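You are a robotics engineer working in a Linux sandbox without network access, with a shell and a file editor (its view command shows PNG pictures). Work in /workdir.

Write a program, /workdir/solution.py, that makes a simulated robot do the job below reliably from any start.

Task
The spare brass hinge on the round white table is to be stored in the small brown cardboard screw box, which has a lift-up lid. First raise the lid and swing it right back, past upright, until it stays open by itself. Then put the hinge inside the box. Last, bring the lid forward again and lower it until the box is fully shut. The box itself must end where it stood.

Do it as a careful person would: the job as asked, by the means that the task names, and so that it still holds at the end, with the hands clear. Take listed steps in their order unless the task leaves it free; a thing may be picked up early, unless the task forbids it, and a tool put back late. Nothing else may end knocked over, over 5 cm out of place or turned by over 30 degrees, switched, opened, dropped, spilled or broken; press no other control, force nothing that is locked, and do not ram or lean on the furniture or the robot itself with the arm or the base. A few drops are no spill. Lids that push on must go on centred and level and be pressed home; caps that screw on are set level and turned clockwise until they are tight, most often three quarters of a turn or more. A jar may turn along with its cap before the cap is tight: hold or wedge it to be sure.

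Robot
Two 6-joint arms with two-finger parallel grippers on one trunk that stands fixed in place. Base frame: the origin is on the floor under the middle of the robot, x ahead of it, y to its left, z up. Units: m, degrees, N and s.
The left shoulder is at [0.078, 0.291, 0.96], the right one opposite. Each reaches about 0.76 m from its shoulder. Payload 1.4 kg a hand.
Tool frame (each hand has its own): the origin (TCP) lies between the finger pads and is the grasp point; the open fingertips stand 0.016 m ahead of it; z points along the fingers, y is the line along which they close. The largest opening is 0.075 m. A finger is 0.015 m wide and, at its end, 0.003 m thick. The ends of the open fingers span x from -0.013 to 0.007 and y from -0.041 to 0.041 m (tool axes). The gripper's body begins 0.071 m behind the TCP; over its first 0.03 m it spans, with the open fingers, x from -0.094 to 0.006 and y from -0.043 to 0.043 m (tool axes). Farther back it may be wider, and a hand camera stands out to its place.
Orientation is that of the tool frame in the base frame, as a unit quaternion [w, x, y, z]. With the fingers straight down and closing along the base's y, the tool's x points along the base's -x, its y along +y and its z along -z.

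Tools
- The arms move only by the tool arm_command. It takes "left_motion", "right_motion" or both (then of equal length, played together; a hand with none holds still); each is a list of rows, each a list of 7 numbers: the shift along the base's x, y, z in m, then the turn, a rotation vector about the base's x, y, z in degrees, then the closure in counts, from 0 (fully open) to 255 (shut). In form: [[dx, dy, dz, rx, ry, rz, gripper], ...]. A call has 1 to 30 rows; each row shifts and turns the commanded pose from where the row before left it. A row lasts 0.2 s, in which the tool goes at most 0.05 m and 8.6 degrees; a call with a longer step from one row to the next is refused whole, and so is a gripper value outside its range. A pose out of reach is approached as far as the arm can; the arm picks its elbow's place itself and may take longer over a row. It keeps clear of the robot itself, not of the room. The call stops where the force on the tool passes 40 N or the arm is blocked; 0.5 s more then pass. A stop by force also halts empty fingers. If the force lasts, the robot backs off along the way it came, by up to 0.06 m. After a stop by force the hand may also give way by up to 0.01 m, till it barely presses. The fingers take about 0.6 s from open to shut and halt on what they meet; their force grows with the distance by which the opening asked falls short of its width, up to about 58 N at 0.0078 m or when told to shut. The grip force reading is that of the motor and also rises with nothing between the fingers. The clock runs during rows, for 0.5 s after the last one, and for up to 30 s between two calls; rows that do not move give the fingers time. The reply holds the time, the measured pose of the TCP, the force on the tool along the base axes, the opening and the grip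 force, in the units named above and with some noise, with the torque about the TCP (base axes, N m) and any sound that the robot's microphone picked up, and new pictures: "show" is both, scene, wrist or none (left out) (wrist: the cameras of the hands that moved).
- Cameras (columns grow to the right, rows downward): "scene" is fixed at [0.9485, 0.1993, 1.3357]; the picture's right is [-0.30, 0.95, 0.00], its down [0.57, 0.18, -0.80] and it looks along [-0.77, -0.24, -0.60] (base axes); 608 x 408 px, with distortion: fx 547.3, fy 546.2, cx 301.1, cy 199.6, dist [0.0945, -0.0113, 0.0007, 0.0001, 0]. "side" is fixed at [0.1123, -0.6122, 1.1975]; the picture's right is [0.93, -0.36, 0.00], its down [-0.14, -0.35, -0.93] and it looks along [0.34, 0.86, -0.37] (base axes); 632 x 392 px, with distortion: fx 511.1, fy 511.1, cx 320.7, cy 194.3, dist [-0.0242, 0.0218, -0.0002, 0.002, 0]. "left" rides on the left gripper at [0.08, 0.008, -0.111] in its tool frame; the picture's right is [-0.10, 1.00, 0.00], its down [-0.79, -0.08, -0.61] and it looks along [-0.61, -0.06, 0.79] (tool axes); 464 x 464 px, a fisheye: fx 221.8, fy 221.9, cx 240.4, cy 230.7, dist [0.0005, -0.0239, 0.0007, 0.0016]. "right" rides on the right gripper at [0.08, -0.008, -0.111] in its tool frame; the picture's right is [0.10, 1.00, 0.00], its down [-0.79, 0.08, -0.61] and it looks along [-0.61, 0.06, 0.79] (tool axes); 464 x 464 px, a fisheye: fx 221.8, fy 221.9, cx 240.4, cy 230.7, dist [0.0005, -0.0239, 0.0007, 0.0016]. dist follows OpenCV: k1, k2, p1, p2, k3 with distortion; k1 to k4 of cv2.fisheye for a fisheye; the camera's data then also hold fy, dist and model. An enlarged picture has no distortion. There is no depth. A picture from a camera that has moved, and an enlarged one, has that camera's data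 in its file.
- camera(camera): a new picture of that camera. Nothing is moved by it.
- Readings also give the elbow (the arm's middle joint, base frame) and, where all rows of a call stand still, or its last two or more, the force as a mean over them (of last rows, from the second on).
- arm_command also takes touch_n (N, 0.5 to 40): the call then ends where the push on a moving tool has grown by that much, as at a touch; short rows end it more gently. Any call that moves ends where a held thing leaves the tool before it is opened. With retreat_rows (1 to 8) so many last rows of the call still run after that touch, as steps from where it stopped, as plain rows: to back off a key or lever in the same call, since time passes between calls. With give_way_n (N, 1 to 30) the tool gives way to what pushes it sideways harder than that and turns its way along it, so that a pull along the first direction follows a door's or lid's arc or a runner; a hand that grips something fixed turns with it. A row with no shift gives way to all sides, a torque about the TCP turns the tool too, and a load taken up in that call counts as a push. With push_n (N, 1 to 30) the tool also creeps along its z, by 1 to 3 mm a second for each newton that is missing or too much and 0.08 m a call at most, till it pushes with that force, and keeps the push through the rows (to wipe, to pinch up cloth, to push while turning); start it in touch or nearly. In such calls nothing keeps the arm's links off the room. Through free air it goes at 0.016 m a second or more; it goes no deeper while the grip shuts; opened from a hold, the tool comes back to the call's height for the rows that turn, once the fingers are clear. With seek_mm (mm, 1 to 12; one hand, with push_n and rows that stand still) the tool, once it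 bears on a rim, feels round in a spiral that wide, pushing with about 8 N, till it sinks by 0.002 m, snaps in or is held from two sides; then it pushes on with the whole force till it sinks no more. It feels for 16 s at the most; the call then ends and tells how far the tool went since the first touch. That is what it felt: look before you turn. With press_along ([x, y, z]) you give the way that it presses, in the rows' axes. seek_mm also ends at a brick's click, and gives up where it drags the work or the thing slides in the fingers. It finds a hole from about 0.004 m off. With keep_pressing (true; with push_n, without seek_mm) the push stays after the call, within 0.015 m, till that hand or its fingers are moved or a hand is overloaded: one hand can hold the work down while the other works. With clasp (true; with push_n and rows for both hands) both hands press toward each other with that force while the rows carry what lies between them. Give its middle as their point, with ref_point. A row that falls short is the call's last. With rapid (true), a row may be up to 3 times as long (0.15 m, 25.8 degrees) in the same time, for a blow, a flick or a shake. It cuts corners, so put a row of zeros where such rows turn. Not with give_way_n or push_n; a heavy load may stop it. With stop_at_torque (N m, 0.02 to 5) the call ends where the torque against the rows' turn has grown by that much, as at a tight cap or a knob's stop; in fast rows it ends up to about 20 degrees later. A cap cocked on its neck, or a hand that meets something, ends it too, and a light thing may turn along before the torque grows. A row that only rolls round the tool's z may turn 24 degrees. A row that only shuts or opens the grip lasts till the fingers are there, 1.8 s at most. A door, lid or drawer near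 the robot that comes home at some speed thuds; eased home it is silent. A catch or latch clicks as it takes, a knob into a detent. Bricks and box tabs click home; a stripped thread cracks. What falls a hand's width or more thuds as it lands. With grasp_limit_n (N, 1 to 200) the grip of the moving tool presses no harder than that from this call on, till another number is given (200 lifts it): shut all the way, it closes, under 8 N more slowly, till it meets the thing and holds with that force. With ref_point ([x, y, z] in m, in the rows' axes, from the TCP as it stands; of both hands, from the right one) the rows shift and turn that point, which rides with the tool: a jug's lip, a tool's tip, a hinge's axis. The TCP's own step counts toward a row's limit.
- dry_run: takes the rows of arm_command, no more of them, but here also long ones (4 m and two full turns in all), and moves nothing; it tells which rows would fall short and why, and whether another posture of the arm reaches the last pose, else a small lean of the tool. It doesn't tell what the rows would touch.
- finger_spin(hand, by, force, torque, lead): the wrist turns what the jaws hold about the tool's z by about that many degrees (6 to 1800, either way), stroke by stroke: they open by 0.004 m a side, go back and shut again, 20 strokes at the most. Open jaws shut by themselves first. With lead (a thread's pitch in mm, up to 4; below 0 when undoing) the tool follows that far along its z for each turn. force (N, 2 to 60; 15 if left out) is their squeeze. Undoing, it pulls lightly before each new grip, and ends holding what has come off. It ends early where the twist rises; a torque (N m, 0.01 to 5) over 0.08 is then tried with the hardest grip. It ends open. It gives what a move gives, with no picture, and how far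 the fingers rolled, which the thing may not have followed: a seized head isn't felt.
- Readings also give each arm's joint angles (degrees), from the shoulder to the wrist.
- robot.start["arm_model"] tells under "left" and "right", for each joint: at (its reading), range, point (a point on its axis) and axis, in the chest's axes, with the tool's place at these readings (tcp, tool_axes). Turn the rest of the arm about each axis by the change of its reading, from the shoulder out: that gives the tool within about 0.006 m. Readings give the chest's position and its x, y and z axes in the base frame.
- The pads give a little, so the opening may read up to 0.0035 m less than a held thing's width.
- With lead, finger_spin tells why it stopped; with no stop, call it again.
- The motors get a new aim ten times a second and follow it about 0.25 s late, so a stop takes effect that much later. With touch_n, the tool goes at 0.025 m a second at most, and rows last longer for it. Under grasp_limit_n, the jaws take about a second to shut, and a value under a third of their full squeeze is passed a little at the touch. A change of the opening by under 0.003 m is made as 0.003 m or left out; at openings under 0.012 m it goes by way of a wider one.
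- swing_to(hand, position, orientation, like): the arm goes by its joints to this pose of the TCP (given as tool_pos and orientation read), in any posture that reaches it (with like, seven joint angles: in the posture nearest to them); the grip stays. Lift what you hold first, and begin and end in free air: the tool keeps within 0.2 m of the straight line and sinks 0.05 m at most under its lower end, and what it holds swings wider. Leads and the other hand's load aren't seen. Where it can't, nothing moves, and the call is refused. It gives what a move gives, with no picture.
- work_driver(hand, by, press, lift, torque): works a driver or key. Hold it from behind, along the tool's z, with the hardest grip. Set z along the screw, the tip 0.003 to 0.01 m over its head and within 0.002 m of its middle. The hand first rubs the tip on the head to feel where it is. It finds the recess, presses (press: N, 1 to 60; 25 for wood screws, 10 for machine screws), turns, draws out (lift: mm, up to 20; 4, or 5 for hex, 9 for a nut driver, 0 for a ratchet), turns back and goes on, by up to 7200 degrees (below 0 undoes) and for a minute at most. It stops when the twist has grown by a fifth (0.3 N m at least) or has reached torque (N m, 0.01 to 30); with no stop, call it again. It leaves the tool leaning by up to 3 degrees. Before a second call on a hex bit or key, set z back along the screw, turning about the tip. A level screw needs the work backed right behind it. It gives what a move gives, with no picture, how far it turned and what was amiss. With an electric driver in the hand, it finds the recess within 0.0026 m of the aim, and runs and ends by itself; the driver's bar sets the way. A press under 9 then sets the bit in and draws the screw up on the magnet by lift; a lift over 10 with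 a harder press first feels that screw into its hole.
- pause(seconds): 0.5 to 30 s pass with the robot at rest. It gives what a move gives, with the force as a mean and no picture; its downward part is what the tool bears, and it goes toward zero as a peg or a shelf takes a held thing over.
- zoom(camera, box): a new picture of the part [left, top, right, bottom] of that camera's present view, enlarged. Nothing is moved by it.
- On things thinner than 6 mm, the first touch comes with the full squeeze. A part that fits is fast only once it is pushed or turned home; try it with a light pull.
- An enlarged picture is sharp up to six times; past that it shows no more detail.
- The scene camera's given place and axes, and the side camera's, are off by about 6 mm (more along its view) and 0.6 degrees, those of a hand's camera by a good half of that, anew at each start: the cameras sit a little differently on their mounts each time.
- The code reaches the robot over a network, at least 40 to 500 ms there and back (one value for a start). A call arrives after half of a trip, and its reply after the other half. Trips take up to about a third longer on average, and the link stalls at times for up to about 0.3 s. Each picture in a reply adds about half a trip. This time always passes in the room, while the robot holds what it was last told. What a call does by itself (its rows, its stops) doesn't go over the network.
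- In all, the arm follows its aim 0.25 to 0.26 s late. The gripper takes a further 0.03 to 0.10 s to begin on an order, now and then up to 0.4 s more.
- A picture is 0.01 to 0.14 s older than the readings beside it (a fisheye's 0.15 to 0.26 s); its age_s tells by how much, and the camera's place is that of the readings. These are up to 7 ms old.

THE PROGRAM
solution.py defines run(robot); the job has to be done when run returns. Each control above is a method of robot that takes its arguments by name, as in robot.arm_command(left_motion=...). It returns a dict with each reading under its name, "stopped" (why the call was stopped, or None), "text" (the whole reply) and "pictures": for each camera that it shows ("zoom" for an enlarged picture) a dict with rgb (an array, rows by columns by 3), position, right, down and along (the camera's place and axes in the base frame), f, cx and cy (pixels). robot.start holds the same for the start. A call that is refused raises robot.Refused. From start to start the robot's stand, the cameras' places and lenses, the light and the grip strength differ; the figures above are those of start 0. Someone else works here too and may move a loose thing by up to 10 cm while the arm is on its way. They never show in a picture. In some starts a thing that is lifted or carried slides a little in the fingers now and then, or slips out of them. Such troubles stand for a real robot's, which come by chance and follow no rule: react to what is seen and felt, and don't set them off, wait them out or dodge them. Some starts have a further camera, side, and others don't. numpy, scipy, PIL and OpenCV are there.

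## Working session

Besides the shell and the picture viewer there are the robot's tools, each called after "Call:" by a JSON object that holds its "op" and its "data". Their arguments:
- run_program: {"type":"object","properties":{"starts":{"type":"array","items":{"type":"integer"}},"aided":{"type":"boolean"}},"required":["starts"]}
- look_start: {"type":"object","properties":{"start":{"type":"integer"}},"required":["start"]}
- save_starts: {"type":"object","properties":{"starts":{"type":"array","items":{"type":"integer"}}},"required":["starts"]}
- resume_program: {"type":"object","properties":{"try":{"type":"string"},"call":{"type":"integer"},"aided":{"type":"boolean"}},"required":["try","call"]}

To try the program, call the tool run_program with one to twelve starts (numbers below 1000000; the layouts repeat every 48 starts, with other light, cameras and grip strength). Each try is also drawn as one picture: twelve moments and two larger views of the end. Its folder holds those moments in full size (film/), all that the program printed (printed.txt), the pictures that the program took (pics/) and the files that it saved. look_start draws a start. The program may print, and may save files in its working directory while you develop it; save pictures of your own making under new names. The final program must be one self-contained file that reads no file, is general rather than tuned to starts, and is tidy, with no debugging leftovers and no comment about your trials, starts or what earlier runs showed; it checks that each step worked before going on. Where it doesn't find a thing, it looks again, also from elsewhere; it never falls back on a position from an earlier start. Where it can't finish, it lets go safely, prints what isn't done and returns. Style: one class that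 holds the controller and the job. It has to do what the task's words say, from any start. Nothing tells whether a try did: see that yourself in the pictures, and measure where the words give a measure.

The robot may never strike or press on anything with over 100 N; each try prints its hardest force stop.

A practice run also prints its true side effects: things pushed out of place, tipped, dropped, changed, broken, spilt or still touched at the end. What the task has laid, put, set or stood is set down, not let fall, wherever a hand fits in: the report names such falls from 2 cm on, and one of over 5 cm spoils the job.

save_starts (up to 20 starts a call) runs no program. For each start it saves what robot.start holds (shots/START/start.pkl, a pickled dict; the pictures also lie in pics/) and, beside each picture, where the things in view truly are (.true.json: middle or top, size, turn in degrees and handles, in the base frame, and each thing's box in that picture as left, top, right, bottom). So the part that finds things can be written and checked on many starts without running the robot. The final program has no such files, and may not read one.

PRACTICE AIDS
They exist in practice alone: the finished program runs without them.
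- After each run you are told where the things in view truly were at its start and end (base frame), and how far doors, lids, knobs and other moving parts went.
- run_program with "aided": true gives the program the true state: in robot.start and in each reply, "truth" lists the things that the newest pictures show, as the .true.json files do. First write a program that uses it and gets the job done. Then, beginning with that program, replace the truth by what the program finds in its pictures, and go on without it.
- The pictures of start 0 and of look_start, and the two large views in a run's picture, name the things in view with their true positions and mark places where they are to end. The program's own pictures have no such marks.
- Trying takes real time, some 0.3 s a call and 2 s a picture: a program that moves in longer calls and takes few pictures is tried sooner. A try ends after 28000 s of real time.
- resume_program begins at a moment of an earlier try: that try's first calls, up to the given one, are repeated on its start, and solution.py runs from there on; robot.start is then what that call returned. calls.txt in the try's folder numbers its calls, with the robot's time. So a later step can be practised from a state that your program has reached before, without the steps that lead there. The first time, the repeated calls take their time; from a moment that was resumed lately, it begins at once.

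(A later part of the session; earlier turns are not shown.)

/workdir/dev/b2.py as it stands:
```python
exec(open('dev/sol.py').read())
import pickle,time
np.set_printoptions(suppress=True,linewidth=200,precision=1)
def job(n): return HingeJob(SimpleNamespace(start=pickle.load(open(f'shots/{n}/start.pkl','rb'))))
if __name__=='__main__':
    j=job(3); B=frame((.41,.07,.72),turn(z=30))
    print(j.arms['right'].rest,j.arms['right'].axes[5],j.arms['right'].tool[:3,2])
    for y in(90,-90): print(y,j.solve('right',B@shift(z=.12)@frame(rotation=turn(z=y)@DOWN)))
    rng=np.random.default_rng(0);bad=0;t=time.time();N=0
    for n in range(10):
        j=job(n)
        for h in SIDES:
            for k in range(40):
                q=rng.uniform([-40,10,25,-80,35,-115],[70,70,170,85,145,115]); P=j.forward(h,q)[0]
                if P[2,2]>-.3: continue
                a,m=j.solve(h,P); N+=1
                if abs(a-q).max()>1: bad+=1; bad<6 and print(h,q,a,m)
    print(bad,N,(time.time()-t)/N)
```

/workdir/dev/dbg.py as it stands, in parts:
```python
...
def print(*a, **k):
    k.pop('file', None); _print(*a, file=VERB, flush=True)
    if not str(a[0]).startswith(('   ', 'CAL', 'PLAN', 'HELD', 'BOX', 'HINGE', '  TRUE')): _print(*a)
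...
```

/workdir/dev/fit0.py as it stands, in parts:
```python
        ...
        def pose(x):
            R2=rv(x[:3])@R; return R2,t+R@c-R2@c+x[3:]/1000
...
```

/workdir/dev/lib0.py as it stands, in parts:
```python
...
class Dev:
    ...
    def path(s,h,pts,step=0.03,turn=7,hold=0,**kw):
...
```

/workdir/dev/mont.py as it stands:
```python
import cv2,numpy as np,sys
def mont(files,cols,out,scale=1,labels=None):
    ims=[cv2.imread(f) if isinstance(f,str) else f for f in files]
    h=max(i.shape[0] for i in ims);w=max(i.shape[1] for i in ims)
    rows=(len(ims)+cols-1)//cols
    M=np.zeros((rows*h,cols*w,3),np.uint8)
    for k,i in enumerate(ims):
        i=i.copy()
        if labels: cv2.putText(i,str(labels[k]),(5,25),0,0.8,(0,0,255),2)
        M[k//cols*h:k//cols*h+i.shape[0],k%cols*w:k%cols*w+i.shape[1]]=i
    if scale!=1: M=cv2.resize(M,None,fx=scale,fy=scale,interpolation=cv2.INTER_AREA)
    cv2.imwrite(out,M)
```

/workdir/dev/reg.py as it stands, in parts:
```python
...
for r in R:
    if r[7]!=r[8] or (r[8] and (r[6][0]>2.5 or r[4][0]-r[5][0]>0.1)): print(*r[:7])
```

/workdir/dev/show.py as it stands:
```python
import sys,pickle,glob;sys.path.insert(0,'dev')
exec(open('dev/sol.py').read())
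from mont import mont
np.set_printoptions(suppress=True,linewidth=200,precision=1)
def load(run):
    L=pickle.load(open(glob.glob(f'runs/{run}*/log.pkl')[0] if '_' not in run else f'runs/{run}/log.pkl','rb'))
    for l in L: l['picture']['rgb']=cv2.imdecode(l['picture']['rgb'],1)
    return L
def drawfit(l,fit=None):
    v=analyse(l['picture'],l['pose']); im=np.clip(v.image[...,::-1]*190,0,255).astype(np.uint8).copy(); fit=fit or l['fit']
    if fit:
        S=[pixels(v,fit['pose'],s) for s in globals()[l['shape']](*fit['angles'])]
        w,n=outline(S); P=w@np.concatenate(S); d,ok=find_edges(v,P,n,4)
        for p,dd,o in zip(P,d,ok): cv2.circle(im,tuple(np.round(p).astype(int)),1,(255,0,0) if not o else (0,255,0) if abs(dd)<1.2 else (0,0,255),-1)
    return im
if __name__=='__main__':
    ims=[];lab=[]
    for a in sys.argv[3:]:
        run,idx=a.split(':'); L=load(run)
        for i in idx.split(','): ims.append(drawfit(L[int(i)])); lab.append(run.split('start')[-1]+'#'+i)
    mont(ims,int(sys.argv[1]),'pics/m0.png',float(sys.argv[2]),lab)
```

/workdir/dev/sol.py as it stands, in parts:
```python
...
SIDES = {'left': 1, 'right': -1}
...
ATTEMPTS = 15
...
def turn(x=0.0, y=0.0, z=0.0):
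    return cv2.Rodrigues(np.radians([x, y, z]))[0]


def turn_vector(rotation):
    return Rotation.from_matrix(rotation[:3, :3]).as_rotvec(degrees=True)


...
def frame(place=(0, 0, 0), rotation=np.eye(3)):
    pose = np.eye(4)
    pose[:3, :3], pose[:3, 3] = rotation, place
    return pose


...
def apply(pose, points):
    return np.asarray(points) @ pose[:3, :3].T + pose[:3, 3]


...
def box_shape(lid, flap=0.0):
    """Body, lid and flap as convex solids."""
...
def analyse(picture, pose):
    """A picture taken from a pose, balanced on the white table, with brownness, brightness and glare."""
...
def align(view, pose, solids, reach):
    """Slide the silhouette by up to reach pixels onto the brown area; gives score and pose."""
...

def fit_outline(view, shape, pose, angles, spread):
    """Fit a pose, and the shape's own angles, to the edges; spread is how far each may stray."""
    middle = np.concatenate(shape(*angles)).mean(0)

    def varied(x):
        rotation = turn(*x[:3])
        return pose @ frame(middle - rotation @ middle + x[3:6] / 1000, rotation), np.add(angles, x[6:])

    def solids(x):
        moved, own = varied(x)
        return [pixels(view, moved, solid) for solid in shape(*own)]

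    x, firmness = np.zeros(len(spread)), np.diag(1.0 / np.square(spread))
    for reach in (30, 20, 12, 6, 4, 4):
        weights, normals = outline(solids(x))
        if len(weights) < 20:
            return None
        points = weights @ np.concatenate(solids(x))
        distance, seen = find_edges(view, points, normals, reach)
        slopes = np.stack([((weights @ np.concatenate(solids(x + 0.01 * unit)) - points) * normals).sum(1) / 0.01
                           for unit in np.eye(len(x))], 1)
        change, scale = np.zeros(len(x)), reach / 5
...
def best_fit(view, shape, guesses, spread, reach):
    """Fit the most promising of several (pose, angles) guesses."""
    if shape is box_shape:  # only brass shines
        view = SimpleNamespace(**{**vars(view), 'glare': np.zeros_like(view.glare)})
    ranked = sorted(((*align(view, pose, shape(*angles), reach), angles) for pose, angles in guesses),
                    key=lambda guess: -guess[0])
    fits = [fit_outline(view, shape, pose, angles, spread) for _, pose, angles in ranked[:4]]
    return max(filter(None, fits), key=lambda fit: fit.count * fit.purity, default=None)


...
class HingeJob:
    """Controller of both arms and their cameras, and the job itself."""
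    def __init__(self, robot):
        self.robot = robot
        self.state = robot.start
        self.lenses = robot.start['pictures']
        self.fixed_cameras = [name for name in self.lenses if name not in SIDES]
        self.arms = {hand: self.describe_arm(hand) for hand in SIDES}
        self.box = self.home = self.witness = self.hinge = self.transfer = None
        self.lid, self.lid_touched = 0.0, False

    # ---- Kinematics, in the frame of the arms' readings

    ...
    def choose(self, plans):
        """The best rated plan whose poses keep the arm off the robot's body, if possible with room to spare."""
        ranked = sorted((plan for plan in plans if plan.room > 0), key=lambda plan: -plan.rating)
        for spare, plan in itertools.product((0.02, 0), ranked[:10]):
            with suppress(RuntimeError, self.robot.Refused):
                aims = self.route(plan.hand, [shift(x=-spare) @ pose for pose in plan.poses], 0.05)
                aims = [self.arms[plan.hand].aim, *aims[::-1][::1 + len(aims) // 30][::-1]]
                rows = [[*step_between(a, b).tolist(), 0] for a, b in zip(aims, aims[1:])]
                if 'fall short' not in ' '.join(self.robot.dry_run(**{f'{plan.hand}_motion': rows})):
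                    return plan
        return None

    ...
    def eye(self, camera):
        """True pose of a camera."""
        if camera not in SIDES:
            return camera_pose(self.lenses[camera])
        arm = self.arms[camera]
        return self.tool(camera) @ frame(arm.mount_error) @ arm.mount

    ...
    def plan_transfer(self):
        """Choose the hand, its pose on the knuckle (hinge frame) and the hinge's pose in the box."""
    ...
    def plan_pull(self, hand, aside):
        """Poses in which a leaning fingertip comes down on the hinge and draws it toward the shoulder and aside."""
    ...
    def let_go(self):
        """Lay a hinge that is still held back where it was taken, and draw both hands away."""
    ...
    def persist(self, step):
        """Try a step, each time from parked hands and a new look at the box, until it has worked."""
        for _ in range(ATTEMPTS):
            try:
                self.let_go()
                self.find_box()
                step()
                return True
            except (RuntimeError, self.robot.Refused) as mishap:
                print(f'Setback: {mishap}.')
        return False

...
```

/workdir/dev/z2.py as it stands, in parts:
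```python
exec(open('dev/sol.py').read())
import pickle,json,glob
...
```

View /workdir/pics/m0.png

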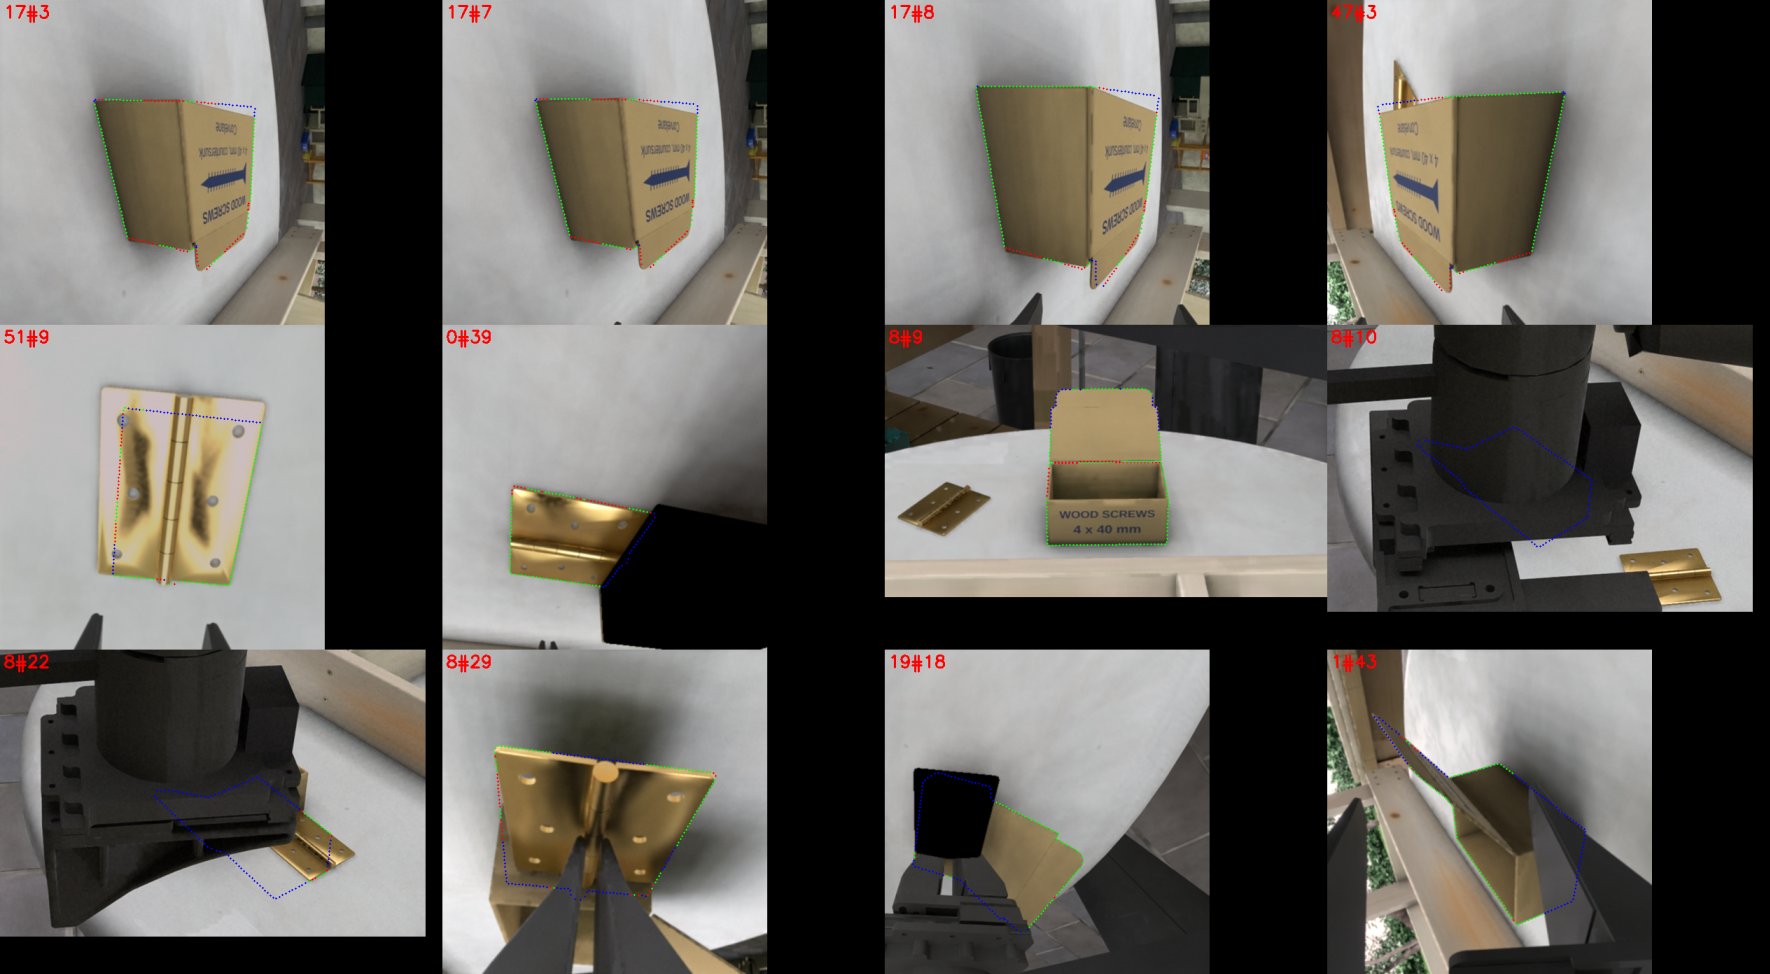

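```bash
cd /workdir; cat > dev/g2.py <<'E'
import sys; sys.argv=sys.argv[:1]
exec(open('dev/show.py').read().split("if __name__")[0])
ims=[]
for run,i in (('031_start17',3),('031_start17',8),('022_start47',3)):
    l=load(run)[i]; v=analyse(l['picture'],l['pose']); v.glare*=0; pose,ang=l['guesses'][0]
    print(run,i,l['spread'],l['reach'],'guess',pose[:3,3]*1000,turn_vector(pose),ang, 'eye',apply(inv(pose),v.pose[:3,3])*1000)
    sc,p=align(v,pose,box_shape(*ang),l['reach'])
    for sp in (l['spread'],[10]*3+[30]*3+[20]):
      for dz in (0,-5,5):
        f=fit_outline(v,box_shape,p@frame(rotation=turn(z=dz)),ang,sp); print('  ',dz,f.count,round(f.share,2),round(f.purity,2),f.pose[:3,3]*1000,turn_vector(f.pose),f.angles)
    ims.append(drawfit(l,dict(pose=p,angles=ang)))
mont(ims,3,'pics/m0.png',1.2,['a','b','c'])
E
python3 dev/g2.py
```

```text
031_start17 3 [4, 4, 4, 20, 20, 20, 20] 58 guess [ 392.8 -208.   717.2] [  0.   -0.  -14.9] (np.float64(0.2771043841803769),) eye [ -42.7 -218.7  136.1]
   0 93 0.58 0.64 [ 375.3 -206.   712.8] [  0.1   0.5 -11. ] [2.]
   -5 154 0.98 0.99 [ 379.5 -208.5  714.8] [  0.2  -3.5 -15.2] [-1.1]
   5 95 0.59 0.66 [ 375.2 -205.8  712.7] [  0.1   0.7 -10.7] [2.1]
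   0 93 0.58 0.64 [ 375.3 -206.   712.8] [  0.1   0.5 -11. ] [2.]
   -5 154 0.98 0.99 [ 379.5 -208.5  714.8] [  0.2  -3.5 -15.2] [-1.1]
   5 93 0.58 0.64 [ 375.3 -206.   712.8] [  0.1   0.5 -11. ] [2.]
031_start17 8 [2, 2, 2, 8, 8, 8, 20] 30 guess [ 392.8 -208.   717.3] [  0.   -0.  -14.9] (np.float64(1.9557767317839212),) eye [ -46.1 -181.3  103.6]
   0 120 0.64 0.74 [ 384.8 -206.   718.5] [ -0.2   1.6 -13.7] [3.7]
   -5 172 0.95 0.95 [ 390.8 -208.6  720.6] [  0.4  -3.9 -20.2] [-1.2]
   5 120 0.64 0.74 [ 384.8 -206.   718.5] [ -0.2   1.6 -13.7] [3.7]
   0 120 0.64 0.74 [ 384.8 -206.   718.5] [ -0.2   1.6 -13.7] [3.7]
   -5 173 0.96 0.96 [ 390.8 -208.6  720.6] [  0.4  -3.9 -20.2] [-1.2]
   5 120 0.64 0.74 [ 384.8 -206.   718.5] [ -0.2   1.6 -13.7] [3.7]
022_start47 3 [2, 2, 2, 8, 8, 8, 20] 28 guess [410.2  78.9 718.6] [ 0.   0.  29.8] (np.float64(-0.049993403281098914),) eye [-35.5 176.2 111.9]
   0 130 0.71 0.77 [406.5  74.1 719.2] [-0.5  1.9 27.5] [1.5]
   -5 130 0.71 0.77 [406.5  74.1 719.2] [-0.5  2.  27.5] [1.5]
   5 163 0.91 0.95 [409.   76.6 720.5] [-0.1 -1.3 30.8] [-1.1]
   0 130 0.71 0.77 [406.5  74.1 719.2] [-0.5  2.  27.5] [1.5]
   -5 130 0.71 0.77 [406.5  74.1 719.2] [-0.5  2.  27.5] [1.5]
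   5 163 0.91 0.95 [409.   76.6 720.5] [-0.1 -1.3 30.8] [-1.1]
```

View /workdir/pics/m0.png

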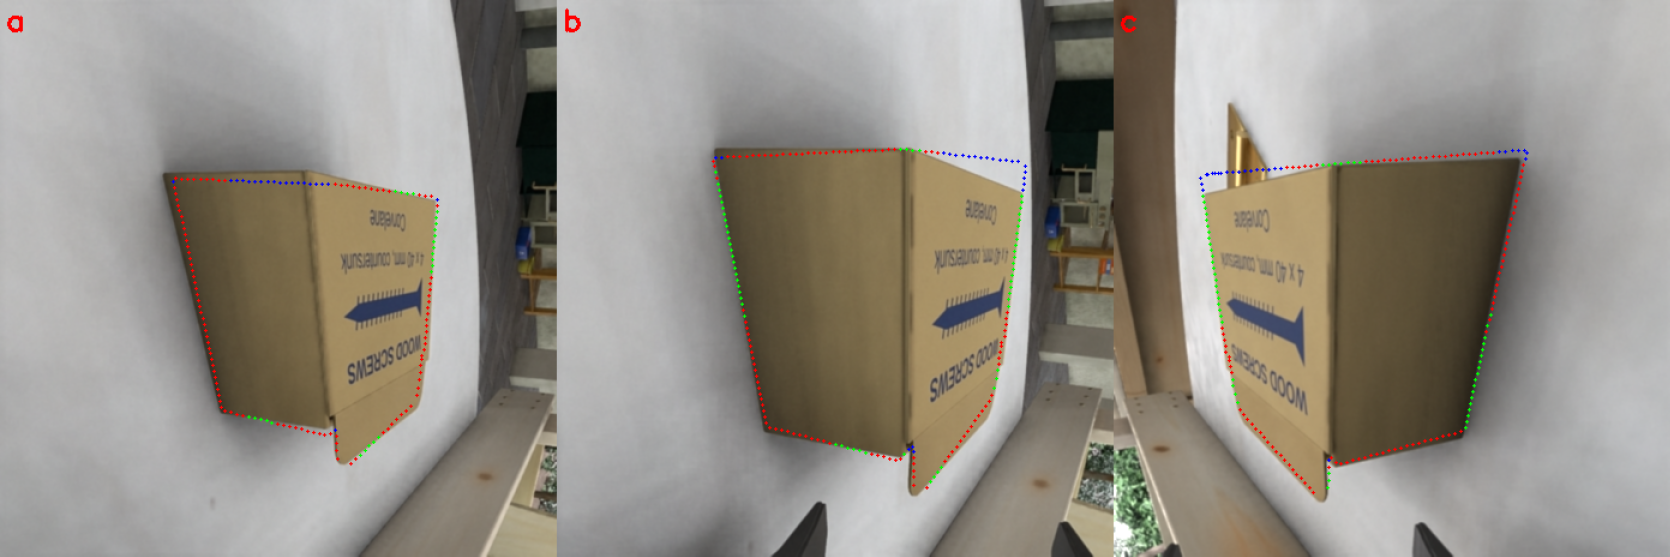

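```bash
cd /workdir; python3 - <<'E'
s=open('dev/sol.py').read()
s=s.replace('''def fit_outline(view, shape, pose, angles, spread):
    """Fit a pose, and the shape's own angles, to the edges; spread is how far each may stray."""
''','''def fit_outline(view, shape, pose, angles, spread, swivel):
    """Fit a pose, and the shape's own angles, to the edges; spread is how far each may stray.

    The fit sets out from the pose turned by swivel: a wall seen edge-on can trap it on the wrong side.
    """
''')
s=s.replace('''    x, firmness = np.zeros(len(spread)), np.diag(1.0 / np.square(spread))
''','''    x, firmness = swivel * np.eye(len(spread))[2], np.diag(1.0 / np.square(spread))
''')
s=s.replace('''    fits = [fit_outline(view, shape, pose, angles, spread) for _, pose, angles in ranked[:4]]
''','''    fits = [fit_outline(view, shape, pose, angles, spread, swivel)
            for (_, pose, angles), swivels in zip(ranked, ((0, -6, 6), (0,), (0,), (0,))) for swivel in swivels]
''')
open('dev/sol.py','w').write(s)
E
sed -i 's/r\[6\]\[0\]>2.5/r[6][0]>1.5/' dev/reg.py; time python3 dev/reg.py 20
```

```text
1097 old ok 1075 new ok 1083
022_start21 3 box ['swing_lid'] (0.87, 0.92) (0.95, 0.99) [2.  2.3]
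022_start21 4 box ['swing_lid'] (0.72, 0.79) (0.91, 0.94) [4.1 5. ]
022_start21 20 box ['swing_lid'] (0.4, 0.81) (0.51, 0.98) [2.7 1.7]
022_start29 6 box ['swing_lid'] (0.94, 0.98) (0.9, 0.98) [1.8 1.3]
022_start47 3 box ['swing_lid'] (0.71, 0.77) (0.91, 0.95) [3.7 4.6]
031_start17 3 box ['swing_lid'] (0.58, 0.64) (0.98, 0.99) [5.2 5.8]
031_start17 7 box ['swing_lid'] (0.6, 0.66) (0.99, 0.99) [5.2 5.6]
031_start17 8 box ['swing_lid'] (0.64, 0.74) (0.95, 0.95) [6.9 8.5]
036_start4 62 box ['swing_lid'] (0.31, 0.75) (0.67, 0.98) [21.8  4.7]
036_start4 65 box ['swing_lid'] (0.21, 0.6) (0.66, 0.98) [26.4  3.3]
036_start4 68 box ['swing_lid'] (0.29, 0.72) (0.66, 0.98) [24.1  5. ]
036_start4 71 box ['swing_lid'] (0.25, 0.66) (0.67, 0.99) [31.5  5.2]
036_start4 74 box ['swing_lid'] (0.22, 0.63) (0.64, 0.98) [28.2  3.5]
036_start4 77 box ['swing_lid'] (0.27, 0.68) (0.66, 0.98) [31.6  4.9]
036_start4 80 box ['swing_lid'] (0.28, 0.73) (0.67, 0.99) [27.3  4. ]
036_start4 83 box ['swing_lid'] (0.51, 0.88) (0.64, 0.99) [2.8 2.1]
036_start8 29 hin ['see_grasp'] (0.43, 0.8) (0.44, 0.86) [1.6 2.6]
real	1m37.703s
user	3m2.519s
sys	0m1.454s
```

```bash
cd /workdir; python3 - <<'E'
s=open('dev/sol.py').read()
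s=s.replace('''        self.lid, self.lid_touched = 0.0, False
''','''        self.lid, self.lid_touched = 0.0, False
        self.setbacks = []
''')
s=s.replace('''        """The best rated plan whose poses keep the arm off the robot's body, if possible with room to spare."""
        ranked = sorted((plan for plan in plans if plan.room > 0), key=lambda plan: -plan.rating)
        for spare, plan in itertools.product((0.02, 0), ranked[:10]):
''','''        """The best rated plan whose poses keep the arm off the robot's body, if possible with room to spare.

        Where the same setback keeps coming, the runners-up get their turn.
        """
        ranked = sorted((plan for plan in plans if plan.room > 0), key=lambda plan: -plan.rating)
        first = self.setbacks[:-1].count(self.setbacks[-1]) % 3 if self.setbacks else 0
        for spare, plan in itertools.product((0.02, 0), ranked[first:10] + ranked[:first]):
''')
s=s.replace('''        for _ in range(ATTEMPTS):
            try:
                self.let_go()
''','''        self.setbacks = []
        while len(self.setbacks) < ATTEMPTS:
            try:
                self.let_go()
''')
s=s.replace('''                print(f'Setback: {mishap}.')
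''','''                self.setbacks.append(str(mishap))
                print(f'Setback: {mishap}.')
''')
open('dev/sol.py','w').write(s)
E
for f in runs/0[23]*/verbose.txt; do grep -A4 "no longer lay" $f | grep -m1 "TRUE let go" | sed "s#.*hinge#$(dirname $f | cut -c6-)#"; done
```

```text
022_start47 [[0.495, -0.16, 0.723], 64.0, 0]
024_start16 [[0.465, -0.045, 0.723], 128.0, 0]
031_start12 [[0.502, -0.159, 0.723], 108.0, 0]
032_start2 [[0.328, -0.158, 0.723], 146.0, 0]
032_start5 [[0.363, -0.323, 0.723], 32.0, 0]
033_start32 [[0.52, -0.058, 0.723], 58.0, 0]
033_start33 [[0.323, -0.424, 0.723], 2.0, 0]
035_start2 [[0.422, -0.18, 0.723], 89.0, 0]
036_start0 [[0.58, -0.119, 0.723], 47.0, 0]
```

```bash
cd /workdir; cat > dev/r9.py <<'E'
import sys;sys.path.insert(0,'dev')
from b2 import *
cv2.setNumThreads(1)
HingeJob.choose=lambda s,plans: max((p for p in plans if p.room>0),key=lambda p:p.rating,default=None)
for n in map(int,sys.argv[1:]):
  b,f,h,hy=[((.46,.07),30,(.52,-.076),0),((.375,-.205),-15,(.314,-.351),-45),((.36,.02),30,(.42,-.126),0),((.41,.07),30,(.47,-.076),0)][n]
  j=job(n); j.box=j.home=frame((*b,.72),turn(z=f))
  for a in range(0,360,45):
    out=[]
    for r in (.06,.1):
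      for yaw in (-55,0,55):
        j.hinge=frame((h[0]+r*np.cos(np.radians(a)),h[1]+r*np.sin(np.radians(a)),.72),turn(z=hy+yaw))
        c=apply(inv(j.box)@j.hinge,[(x,y,0) for x in np.linspace(-.038,.038,5) for y in np.linspace(-.03,.03,5)])
        if ((abs(c[:,0])<.036)&(abs(c[:,1])<.059)).any(): out.append('   -   '); continue
        P=j.plan_transfer()
        if P is None: Q=j.choose(j.plan_pull(h_,a_) for h_ in SIDES for a_ in (0,.012,-.012))
        out.append(('pull%s%2d'%(Q.hand[0],Q.room) if Q else ' NONE  ') if P is None else '%s%2d r%2d'%(P.hand[0],round(np.degrees(np.arccos(-P.grasp[2,2]))),P.room))
    print(n,'%3d'%a,' | '.join(out))
E
OMP_NUM_THREADS=1 python3 dev/r9.py 0 1 > /tmp/a.txt & OMP_NUM_THREADS=1 python3 dev/r9.py 2 3 > /tmp/b.txt; wait; cat /tmp/a.txt /tmp/b.txt
```

```text
0   0 pullr35 | r30 r27 | r30 r23 | pullr13 | pullr13 | pullr13
0  45 pullr34 | r30 r 0 | r30 r24 | pullr 9 | pullr 9 | pullr 9
0  90 pullr18 | pullr18 | r30 r12 |    -    |    -    |    -   
0 135    -    | pullr10 |    -    |    -    |    -    |    -   
0 180 r10 r18 | r 0 r17 | r 0 r13 | r30 r13 | r10 r13 | r30 r 1
0 225 r 0 r23 | r 0 r20 | r 0 r21 | r 0 r23 | r 0 r23 | r 0 r23
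0 270 r 0 r17 | r10 r23 | r10 r23 | r 0 r21 | r10 r29 | r10 r30
0 315 r10 r 4 | r20 r21 | r20 r18 | pullr41 | r30 r36 | r30 r27
1   0 r 0 r31 | r 0 r40 | r 0 r34 | r 0 r24 | r 0 r30 | r 0 r38
1  45 r20 r14 | r 0 r 4 | r30 r12 |    -    |    -    |    -   
1  90    -    | pullr 0 |    -    |    -    |    -    |    -   
1 135 r10 r19 | r 0 r17 | r 0 r13 | r30 r13 | r10 r13 |  NONE  
1 180 r 0 r24 | r 0 r31 | r 0 r32 | r 0 r16 | r 0 r22 | r 0 r22
1 225 r 0 r33 | r 0 r39 | r 0 r39 | r 0 r32 | r 0 r37 | r 0 r35
1 270 r 0 r44 | r 0 r47 | r 0 r48 | r 0 r48 | r 0 r45 | r 0 r46
1 315 r 0 r43 | r 0 r44 | r 0 r44 | r 0 r44 | r 0 r40 | r 0 r40
2   0 r 0 r27 | r 0 r20 | r 0 r21 | r 0 r18 | r10 r21 | r10 r21
2  45 r 0 r28 | r 0 r20 | r 0 r20 | r 0 r17 | r10 r18 | r10 r18
2  90 r20 r13 | r 0 r 3 | r30 r12 |    -    |    -    |    -   
2 135    -    | pullr12 |    -    |    -    |    -    |    -   
2 180 r10 r18 | r 0 r17 | r 0 r13 | r30 r13 | r10 r13 | l 0 r 2
2 225 r 0 r25 | r 0 r40 | r 0 r39 | r 0 r32 | r 0 r44 | r 0 r45
2 270 r 0 r39 | r 0 r36 | r 0 r37 | r 0 r40 | r 0 r37 | r 0 r38
2 315 r 0 r33 | r 0 r27 | r 0 r29 | r 0 r28 | r 0 r23 | r 0 r25
3   0 r10 r 9 | r20 r28 | r20 r27 | pullr39 | r30 r32 | r30 r29
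3  45 l30 r 5 | r20 r 9 | r20 r26 | l30 r 9 | l30 r 5 | r30 r28
3  90 r20 r13 | r10 r 3 | r30 r12 |    -    |    -    |    -   
3 135    -    | pullr13 |    -    |    -    |    -    |    -   
3 180 r10 r18 | r 0 r17 | l 0 r13 | r30 r13 | r10 r13 | l 0 r 6
3 225 r 0 r25 | r 0 r31 | r 0 r31 | r 0 r32 | r 0 r37 | r 0 r37
3 270 r 0 r30 | r 0 r23 | r 0 r24 | r 0 r32 | r 0 r26 | r 0 r28
3 315 r 0 r20 | r10 r23 | r10 r23 | r 0 r15 | r10 r11 | r10 r12
```

```bash
cd /workdir; cat dev/sol.py dev/dbg.py > solution.py
```

```text
(no output)
```

Call:
{"op": "run_program", "data": {"starts": [60,61,62,63,64,65,66,67,68,69,70,71], "aided": true}}

```text
start 60: the program ran to its end; ended at 255 s after 139 calls; force stops 0; side effects: none; picture: runs/037_start60/film.png
truly, at the start (base frame, m): screw box lid middle [0.458, 0.069, 0.771], turned to -0.0 degrees (shut 0.0, open 150.0); hinge middle [0.52, -0.076, 0.723], turned 90.0 degrees; brown screw box middle [0.46, 0.07, 0.745], turned 120.0 degrees; screw box flap middle [0.496, 0.091, 0.77], turned to 4.0 degrees (shut 90.0, open 0.0)
truly, at the end (base frame, m): screw box lid middle [0.459, 0.065, 0.771], turned to -0.0 degrees (shut 0.0, open 150.0); hinge middle [0.449, 0.06, 0.735], turned -148.0 degrees; brown screw box middle [0.461, 0.066, 0.745], turned 123.0 degrees; corner block middle [0.13, -0.645, 0.822], turned 98.0 degrees; short rail middle [0.41, -0.65, 0.81], turned -179.0 degrees; long rail middle [0.565, -0.531, 0.83], turned 180.0 degrees; long rail middle [0.58, -0.528, 0.81], turned -180.0 degrees; corner block middle [0.055, -0.65, 0.822], turned 85.0 degrees; screw box flap middle [0.496, 0.088, 0.771], turned to 1.4 degrees (shut 90.0, open 0.0)
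truly, parts that move: screw box lid turns from 0 (shut) to 150 (open) degrees: -0 at the start, -0 to 148 on the way, -0 at the end; screw box flap turns from 90 (shut) to 0 (open) degrees: 4 at the start, 0.9 to 4 on the way, 1.4 at the end
STROKE left (70, 68) 19
LID 148.5
STROKE left (70, 62) 12
LID -0.3
The hinge is in the shut box.

start 61: the program ran to its end; ended at 194 s after 136 calls; force stops 0; side effects: none; picture: runs/037_start61/film.png
truly, at the start (base frame, m): screw box lid middle [0.372, -0.204, 0.771], turned to -0.0 degrees (shut 0.0, open 150.0); hinge middle [0.314, -0.351, 0.723], turned 45.0 degrees; brown screw box middle [0.375, -0.205, 0.745], turned 75.0 degrees; screw box flap middle [0.415, -0.216, 0.77], turned to 4.0 degrees (shut 90.0, open 0.0)
truly, at the end (base frame, m): screw box lid middle [0.368, -0.206, 0.771], turned to -0.0 degrees (shut 0.0, open 150.0); hinge middle [0.358, -0.202, 0.735], turned 167.0 degrees; brown screw box middle [0.371, -0.206, 0.745], turned 77.0 degrees; screw box flap middle [0.411, -0.215, 0.771], turned to 1.4 degrees (shut 90.0, open 0.0)
truly, parts that move: screw box lid turns from 0 (shut) to 150 (open) degrees: -0 at the start, -0 to 143.7 on the way, -0 at the end; screw box flap turns from 90 (shut) to 0 (open) degrees: 4 at the start, 0.4 to 4 on the way, 1.4 at the end
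STROKE left (70, 68) 26
LID 144.7
STROKE left (70, 68) 26
LID -0.2
The hinge is in the shut box.

start 62: the program ran to its end; ended at 184 s after 137 calls; force stops 0; side effects: none; picture: runs/037_start62/film.png
truly, at the start (base frame, m): screw box lid middle [0.358, 0.019, 0.771], turned to -0.0 degrees (shut 0.0, open 150.0); hinge middle [0.42, -0.126, 0.723], turned 90.0 degrees; brown screw box middle [0.36, 0.02, 0.745], turned 120.0 degrees; screw box flap middle [0.396, 0.041, 0.77], turned to 4.0 degrees (shut 90.0, open 0.0)
truly, at the end (base frame, m): screw box lid middle [0.355, 0.019, 0.771], turned to -0.0 degrees (shut 0.0, open 150.0); hinge middle [0.346, 0.012, 0.735], turned -151.0 degrees; brown screw box middle [0.358, 0.02, 0.745], turned 118.0 degrees; long rail middle [0.465, -0.581, 0.83], turned 180.0 degrees; long rail middle [0.48, -0.578, 0.81], turned -180.0 degrees; short rail middle [0.31, -0.7, 0.81], turned -179.0 degrees; screw box flap middle [0.394, 0.039, 0.771], turned to 1.4 degrees (shut 90.0, open 0.0)
truly, parts that move: screw box lid turns from 0 (shut) to 150 (open) degrees: -0 at the start, -0 to 147.4 on the way, -0 at the end; screw box flap turns from 90 (shut) to 0 (open) degrees: 4 at the start, 0.9 to 4 on the way, 1.4 at the end
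STROKE left (62, 50) 10
LID 148.0
STROKE right (62, 50) 5
LID -0.2
The hinge is in the shut box.

start 63: the program ran to its end; ended at 276 s after 218 calls; force stops 0; side effects: none; picture: runs/037_start63/film.png
truly, at the start (base frame, m): screw box lid middle [0.408, 0.069, 0.771], turned to -0.0 degrees (shut 0.0, open 150.0); hinge middle [0.47, -0.076, 0.723], turned 90.0 degrees; brown screw box middle [0.41, 0.07, 0.745], turned 120.0 degrees; screw box flap middle [0.446, 0.091, 0.77], turned to 4.0 degrees (shut 90.0, open 0.0)
truly, at the end (base frame, m): screw box lid middle [0.406, 0.062, 0.771], turned to -0.0 degrees (shut 0.0, open 150.0); hinge middle [0.421, 0.07, 0.735], turned 30.0 degrees; brown screw box middle [0.409, 0.063, 0.745], turned 120.0 degrees; long rail middle [0.515, -0.531, 0.83], turned 180.0 degrees; long rail middle [0.53, -0.528, 0.81], turned -180.0 degrees; screw box flap middle [0.444, 0.084, 0.771], turned to 1.4 degrees (shut 90.0, open 0.0); short rail middle [0.36, -0.65, 0.81], turned -179.0 degrees; corner block middle [0.08, -0.645, 0.822], turned 98.0 degrees
truly, parts that move: screw box lid turns from 0 (shut) to 150 (open) degrees: -0 at the start, -0 to 149.2 on the way, -0 at the end; screw box flap turns from 90 (shut) to 0 (open) degrees: 4 at the start, 0.7 to 4 on the way, 1.4 at the end
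STROKE left (70, 62) 7
LID 149.9
Setback: the hinge no longer lay where it had been seen.
STROKE left (62, 50) 10
LID -0.1
PUSH 180 left [  0.  -0. 180.] 16
Setback: the box had been nudged and was pushed back.
The hinge is in the shut box.

start 64: the program ran to its end; ended at 240 s after 164 calls; force stops 0; side effects: none; picture: runs/037_start64/film.png
truly, at the start (base frame, m): screw box lid middle [0.458, 0.069, 0.771], turned to -0.0 degrees (shut 0.0, open 150.0); hinge middle [0.52, -0.076, 0.723], turned 90.0 degrees; brown screw box middle [0.46, 0.07, 0.745], turned 120.0 degrees; screw box flap middle [0.496, 0.091, 0.77], turned to 4.0 degrees (shut 90.0, open 0.0)
truly, at the end (base frame, m): screw box lid middle [0.459, 0.065, 0.771], turned to -0.0 degrees (shut 0.0, open 150.0); hinge middle [0.472, 0.075, 0.735], turned 31.0 degrees; brown screw box middle [0.461, 0.066, 0.745], turned 121.0 degrees; corner block middle [0.13, -0.645, 0.822], turned 98.0 degrees; short rail middle [0.41, -0.65, 0.81], turned -179.0 degrees; long rail middle [0.565, -0.531, 0.83], turned 180.0 degrees; screw box flap middle [0.497, 0.087, 0.771], turned to 1.4 degrees (shut 90.0, open 0.0); corner block middle [0.055, -0.65, 0.822], turned 85.0 degrees; long rail middle [0.58, -0.528, 0.81], turned -180.0 degrees
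truly, parts that move: screw box lid turns from 0 (shut) to 150 (open) degrees: -0 at the start, -0 to 146.8 on the way, -0 at the end; screw box flap turns from 90 (shut) to 0 (open) degrees: 4 at the start, 0 to 4 on the way, 1.4 at the end
STROKE left (70, 68) 19
LID 148.1
Setback: the hinge no longer lay where it had been seen.
STROKE left (70, 68) 13
LID -0.2
The hinge is in the shut box.

start 65: the program ran to its end; ended at 189 s after 141 calls; force stops 0; side effects: none; picture: runs/037_start65/film.png
truly, at the start (base frame, m): screw box lid middle [0.372, -0.204, 0.771], turned to -0.0 degrees (shut 0.0, open 150.0); hinge middle [0.314, -0.351, 0.723], turned 45.0 degrees; brown screw box middle [0.375, -0.205, 0.745], turned 75.0 degrees; screw box flap middle [0.415, -0.216, 0.77], turned to 4.0 degrees (shut 90.0, open 0.0)
truly, at the end (base frame, m): screw box lid middle [0.368, -0.206, 0.771], turned to -0.0 degrees (shut 0.0, open 150.0); hinge middle [0.359, -0.204, 0.735], turned 167.0 degrees; brown screw box middle [0.371, -0.207, 0.745], turned 77.0 degrees; screw box flap middle [0.411, -0.216, 0.771], turned to 1.5 degrees (shut 90.0, open 0.0)
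truly, parts that move: screw box lid turns from 0 (shut) to 150 (open) degrees: -0 at the start, -0 to 143.1 on the way, -0 at the end; screw box flap turns from 90 (shut) to 0 (open) degrees: 4 at the start, 1 to 4 on the way, 1.5 at the end
STROKE left (70, 68) 20
LID 144.0
STROKE left (70, 68) 23
LID -0.3
The hinge is in the shut box.

start 66: the program ran to its end; ended at 223 s after 156 calls; force stops 0; side effects: none; picture: runs/037_start66/film.png
truly, at the start (base frame, m): screw box lid middle [0.358, 0.019, 0.771], turned to -0.0 degrees (shut 0.0, open 150.0); hinge middle [0.42, -0.126, 0.723], turned 90.0 degrees; brown screw box middle [0.36, 0.02, 0.745], turned 120.0 degrees; screw box flap middle [0.396, 0.041, 0.77], turned to 4.0 degrees (shut 90.0, open 0.0)
truly, at the end (base frame, m): screw box lid middle [0.358, 0.018, 0.771], turned to -0.0 degrees (shut 0.0, open 150.0); hinge middle [0.349, 0.012, 0.735], turned -150.0 degrees; brown screw box middle [0.36, 0.019, 0.745], turned 120.0 degrees; long rail middle [0.465, -0.581, 0.83], turned 180.0 degrees; long rail middle [0.48, -0.578, 0.81], turned -180.0 degrees; screw box flap middle [0.396, 0.04, 0.771], turned to 1.5 degrees (shut 90.0, open 0.0); short rail middle [0.31, -0.7, 0.81], turned -179.0 degrees
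truly, parts that move: screw box lid turns from 0 (shut) to 150 (open) degrees: -0 at the start, -0 to 149.3 on the way, -0 at the end; screw box flap turns from 90 (shut) to 0 (open) degrees: 4 at the start, 0.3 to 4 on the way, 1.5 at the end
STROKE left (62, 50) 9
LID 150.3
STROKE right (70, 68) 6
Setback: a pose is beyond the reach of the right arm.
STROKE left (62, 50) 11
LID -0.2
The hinge is in the shut box.

start 67: the program ran to its end; ended at 191 s after 162 calls; force stops 0; side effects: none; picture: runs/037_start67/film.png
truly, at the start (base frame, m): screw box lid middle [0.408, 0.069, 0.771], turned to -0.0 degrees (shut 0.0, open 150.0); hinge middle [0.47, -0.076, 0.723], turned 90.0 degrees; brown screw box middle [0.41, 0.07, 0.745], turned 120.0 degrees; screw box flap middle [0.446, 0.091, 0.77], turned to 4.0 degrees (shut 90.0, open 0.0)
truly, at the end (base frame, m): screw box lid middle [0.41, 0.064, 0.771], turned to -0.0 degrees (shut 0.0, open 150.0); hinge middle [0.4, 0.058, 0.735], turned -149.0 degrees; brown screw box middle [0.412, 0.066, 0.745], turned 121.0 degrees; long rail middle [0.515, -0.531, 0.83], turned 180.0 degrees; screw box flap middle [0.448, 0.087, 0.771], turned to 1.4 degrees (shut 90.0, open 0.0); long rail middle [0.53, -0.528, 0.81], turned -180.0 degrees; short rail middle [0.36, -0.65, 0.81], turned -179.0 degrees; corner block middle [0.08, -0.645, 0.822], turned 98.0 degrees
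truly, parts that move: screw box lid turns from 0 (shut) to 150 (open) degrees: -0 at the start, -0 to 145.3 on the way, -0 at the end; screw box flap turns from 90 (shut) to 0 (open) degrees: 4 at the start, 0 to 4 on the way, 1.4 at the end
STROKE left (70, 68) 6
LID 146.7
STROKE left (68, 55) 12
LID -0.1
The hinge is in the shut box.

start 68: the program ran to its end; ended at 187 s after 141 calls; force stops 0; side effects: none; picture: runs/037_start68/film.png
truly, at the start (base frame, m): screw box lid middle [0.458, 0.069, 0.771], turned to -0.0 degrees (shut 0.0, open 150.0); hinge middle [0.52, -0.076, 0.723], turned 90.0 degrees; brown screw box middle [0.46, 0.07, 0.745], turned 120.0 degrees; screw box flap middle [0.496, 0.091, 0.77], turned to 4.0 degrees (shut 90.0, open 0.0)
truly, at the end (base frame, m): screw box lid middle [0.458, 0.064, 0.771], turned to -0.0 degrees (shut 0.0, open 150.0); hinge middle [0.449, 0.058, 0.735], turned -149.0 degrees; brown screw box middle [0.46, 0.065, 0.745], turned 121.0 degrees; long rail middle [0.565, -0.531, 0.83], turned 180.0 degrees; short rail middle [0.41, -0.65, 0.81], turned -179.0 degrees; corner block middle [0.13, -0.645, 0.822], turned 98.0 degrees; long rail middle [0.58, -0.528, 0.81], turned -180.0 degrees; screw box flap middle [0.495, 0.087, 0.771], turned to 1.4 degrees (shut 90.0, open 0.0); corner block middle [0.055, -0.65, 0.822], turned 85.0 degrees
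truly, parts that move: screw box lid turns from 0 (shut) to 150 (open) degrees: -0 at the start, -0 to 149.4 on the way, -0 at the end; screw box flap turns from 90 (shut) to 0 (open) degrees: 4 at the start, 0.2 to 4 on the way, 1.4 at the end
STROKE left (70, 68) 15
LID 150.6
STROKE left (70, 68) 14
LID -0.3
The hinge is in the shut box.

start 69: the program ran to its end; ended at 178 s after 136 calls; force stops 0; side effects: none; picture: runs/037_start69/film.png
truly, at the start (base frame, m): screw box lid middle [0.372, -0.204, 0.771], turned to -0.0 degrees (shut 0.0, open 150.0); hinge middle [0.314, -0.351, 0.723], turned 45.0 degrees; brown screw box middle [0.375, -0.205, 0.745], turned 75.0 degrees; screw box flap middle [0.415, -0.216, 0.77], turned to 4.0 degrees (shut 90.0, open 0.0)
truly, at the end (base frame, m): screw box lid middle [0.368, -0.205, 0.771], turned to -0.0 degrees (shut 0.0, open 150.0); hinge middle [0.358, -0.204, 0.735], turned 168.0 degrees; brown screw box middle [0.371, -0.206, 0.745], turned 78.0 degrees; screw box flap middle [0.411, -0.214, 0.771], turned to 2.0 degrees (shut 90.0, open 0.0)
truly, parts that move: screw box lid turns from 0 (shut) to 150 (open) degrees: -0 at the start, -0 to 143.5 on the way, -0 at the end; screw box flap turns from 90 (shut) to 0 (open) degrees: 4 at the start, 1.7 to 4 on the way, 2 at the end
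STROKE left (70, 68) 25
LID 144.0
STROKE left (70, 68) 23
LID -0.5
The hinge is in the shut box.

start 70: the program ran to its end; ended at 181 s after 142 calls; force stops 0; side effects: none; picture: runs/037_start70/film.png
truly, at the start (base frame, m): screw box lid middle [0.358, 0.019, 0.771], turned to -0.0 degrees (shut 0.0, open 150.0); hinge middle [0.42, -0.126, 0.723], turned 90.0 degrees; brown screw box middle [0.36, 0.02, 0.745], turned 120.0 degrees; screw box flap middle [0.396, 0.041, 0.77], turned to 4.0 degrees (shut 90.0, open 0.0)
truly, at the end (base frame, m): screw box lid middle [0.359, 0.012, 0.771], turned to -0.0 degrees (shut 0.0, open 150.0); hinge middle [0.349, 0.008, 0.735], turned -148.0 degrees; brown screw box middle [0.361, 0.013, 0.745], turned 122.0 degrees; long rail middle [0.465, -0.581, 0.83], turned 180.0 degrees; long rail middle [0.48, -0.578, 0.81], turned -180.0 degrees; screw box flap middle [0.396, 0.035, 0.771], turned to 1.4 degrees (shut 90.0, open 0.0); short rail middle [0.31, -0.7, 0.81], turned -179.0 degrees; wood screw middle [0.575, -0.678, 0.807], turned 7.0 degrees
truly, parts that move: screw box lid turns from 0 (shut) to 150 (open) degrees: -0 at the start, -0 to 148.9 on the way, -0 at the end; screw box flap turns from 90 (shut) to 0 (open) degrees: 4 at the start, 0 to 4 on the way, 1.4 at the end
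STROKE left (62, 50) 7
LID 150.0
STROKE left (55, 42) 15
LID -0.3
The hinge is in the shut box.

start 71: the program ran to its end; ended at 198 s after 144 calls; force stops 0; side effects: none; picture: runs/037_start71/film.png
truly, at the start (base frame, m): screw box lid middle [0.408, 0.069, 0.771], turned to -0.0 degrees (shut 0.0, open 150.0); hinge middle [0.47, -0.076, 0.723], turned 90.0 degrees; brown screw box middle [0.41, 0.07, 0.745], turned 120.0 degrees; screw box flap middle [0.446, 0.091, 0.77], turned to 4.0 degrees (shut 90.0, open 0.0)
truly, at the end (base frame, m): screw box lid middle [0.41, 0.064, 0.771], turned to -0.0 degrees (shut 0.0, open 150.0); hinge middle [0.401, 0.06, 0.735], turned -148.0 degrees; brown screw box middle [0.412, 0.066, 0.745], turned 122.0 degrees; long rail middle [0.515, -0.531, 0.83], turned 180.0 degrees; long rail middle [0.53, -0.528, 0.81], turned -180.0 degrees; short rail middle [0.36, -0.65, 0.81], turned -179.0 degrees; screw box flap middle [0.447, 0.088, 0.771], turned to 1.4 degrees (shut 90.0, open 0.0); corner block middle [0.08, -0.645, 0.822], turned 98.0 degrees; corner block middle [0.005, -0.65, 0.822], turned 85.0 degrees
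truly, parts that move: screw box lid turns from 0 (shut) to 150 (open) degrees: -0 at the start, -0 to 149.9 on the way, -0 at the end; screw box flap turns from 90 (shut) to 0 (open) degrees: 4 at the start, 0.2 to 4 on the way, 1.4 at the end
STROKE left (70, 68) 7
LID 150.5
STROKE left (68, 55) 9
LID -0.3
The hinge is in the shut box.
```

```bash
cd /workdir; grep "TRUE\|^BOX\|PLAN\|Setback\|HINGE\|PUSH\|HELD" runs/037_start63/verbose.txt | cut -c1-170; grep -B8 "FAIL swing" runs/037_start66/verbose.txt | cut -c1-190
```

```text
BOX [0.402, 0.068, 0.706] yaw 30.0 -0.8 scene off [0. 0.]
  TRUE  lid [148.6] [0.8] box [[0.409, 0.069, 0.745], 121.0, 0] hinge [[0.47, -0.076, 0.723], 90.0, 0]
  TRUE let go lid [148.6] [0.8] box [[0.409, 0.069, 0.745], 121.0, 0] hinge [[0.47, -0.076, 0.723], 90.0, 0]
BOX [0.402, 0.067, 0.706] yaw 31.0 148.5 scene off [1.2 1. ]
HINGE [0.466, -0.093, 0.706] yaw -0.0
PLAN ('right', '[ 0.  0. 18.] [0. 0. 0.]', array([-11.8, -11.8,  89.4]), 23)
Setback: the hinge no longer lay where it had been seen.
  TRUE let go lid [148.6] [0.8] box [[0.409, 0.069, 0.745], 121.0, 0] hinge [[0.532, -0.016, 0.723], 51.0, 0]
BOX [0.402, 0.066, 0.706] yaw 31.1 148.5 scene off [1.3 1.1]
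HINGE [0.514, -0.029, 0.706] yaw 141.4
PLAN ('right', '[-2.1  0.  18.6] [ 0. 10.  0.]', array([-11.8, -11.8,  89.4]), 4)
HELD [-0.1  0.6 22. ] [-0.5 13.2 -0.1] 0.0054
  TRUE picked lid [148.9] [0.8] box [[0.404, 0.065, 0.745], 119.0, 0] hinge [[0.525, -0.018, 0.751], 51.0, 1]
HELD [-0.4 -0.5 20.5] [ 1.2 11.8  0.2] 0.0054
  TRUE put lid [149.2] [0.9] box [[0.403, 0.065, 0.745], 119.0, 0] hinge [[0.416, 0.071, 0.735], 29.0, 0]
  TRUE let go lid [149.2] [0.9] box [[0.403, 0.065, 0.745], 119.0, 0] hinge [[0.416, 0.071, 0.735], 29.0, 0]
BOX [0.396, 0.062, 0.706] yaw 29.2 148.7 scene off [8.4 0.8]
  TRUE  lid [-0.0] [1.4] box [[0.405, 0.06, 0.745], 121.0, 0] hinge [[0.417, 0.067, 0.735], 31.0, 0]
  TRUE let go lid [-0.0] [1.4] box [[0.405, 0.06, 0.745], 121.0, 0] hinge [[0.417, 0.067, 0.735], 31.0, 0]
BOX [0.396, 0.058, 0.706] yaw 30.9 0.1 scene off [11.7  0.9]
PUSH 180 left [  0.  -0. 180.] 16
Setback: the box had been nudged and was pushed back.
  TRUE let go lid [-0.0] [1.4] box [[0.409, 0.063, 0.745], 120.0, 0] hinge [[0.421, 0.07, 0.735], 30.0, 0]
BOX [0.4, 0.061, 0.706] yaw 29.9 -0.2 scene off [7.2 0.1]
   go r t=164 [-96.  -82.8  99.2] err [ 1.5 -0.4 -2.6] [-0.  -0.2  0.2] lag [ 0.1 -0.   0.4 -0.6 -0.4  0.5] Fz 1.8 gap 0.0748
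   go r t=165 [-96.9 -82.6 100.8] err [-0.1  0.2 -3.7] [-0.1  0.5 -0.1] lag [-0.  -1.3  0.6  0.1 -0.4 -0.3] Fz -2.0 gap 0.0748
   fit#21 box n=73 share 0.39 purity 0.99 [150.9]
   corr right [-1.4  1.4 -0.8] [ 0.5 -0.3 -0.5] tot [-17.9 -10.   -6.5] [ 2.7 -8.1  2. ]
   go r t=168 [-96.  -67.8  99.2] err [-1.  -0.2 -2.5] [0.  0.4 0. ] lag [ 0.3 -1.2  0.5 -0.4 -0.4  0.3] Fz -2.3 gap 0.0748
   go r t=170 [-96.  -42.8  99.2] err [-0.3 -0.4 -3.3] [-0.3  0.6  0.2] lag [ 0.2 -1.4  1.  -0.6 -0.7  0.2] Fz -1.5 gap 0.0748
   go r t=180 [ 11.3 -43.5  90.2] err [ 2.3 -0.4  4.2] [ 0.1  0.1 -0. ] lag [ 0.2  0.4  1.1 -1.7 -0.2  0.2] Fz 3.1 gap 0.0748
   go r t=180 [   8.7 -103.5  108.8] err [  5.   59.6 -14.4] [ 0.1  0.1 -0. ] lag [ 0.2  0.4  1.1 -1.7 -0.2  0.2] Fz 3.1 gap 0.0748
   FAIL swing_lid a pose is beyond the reach of the right arm
```

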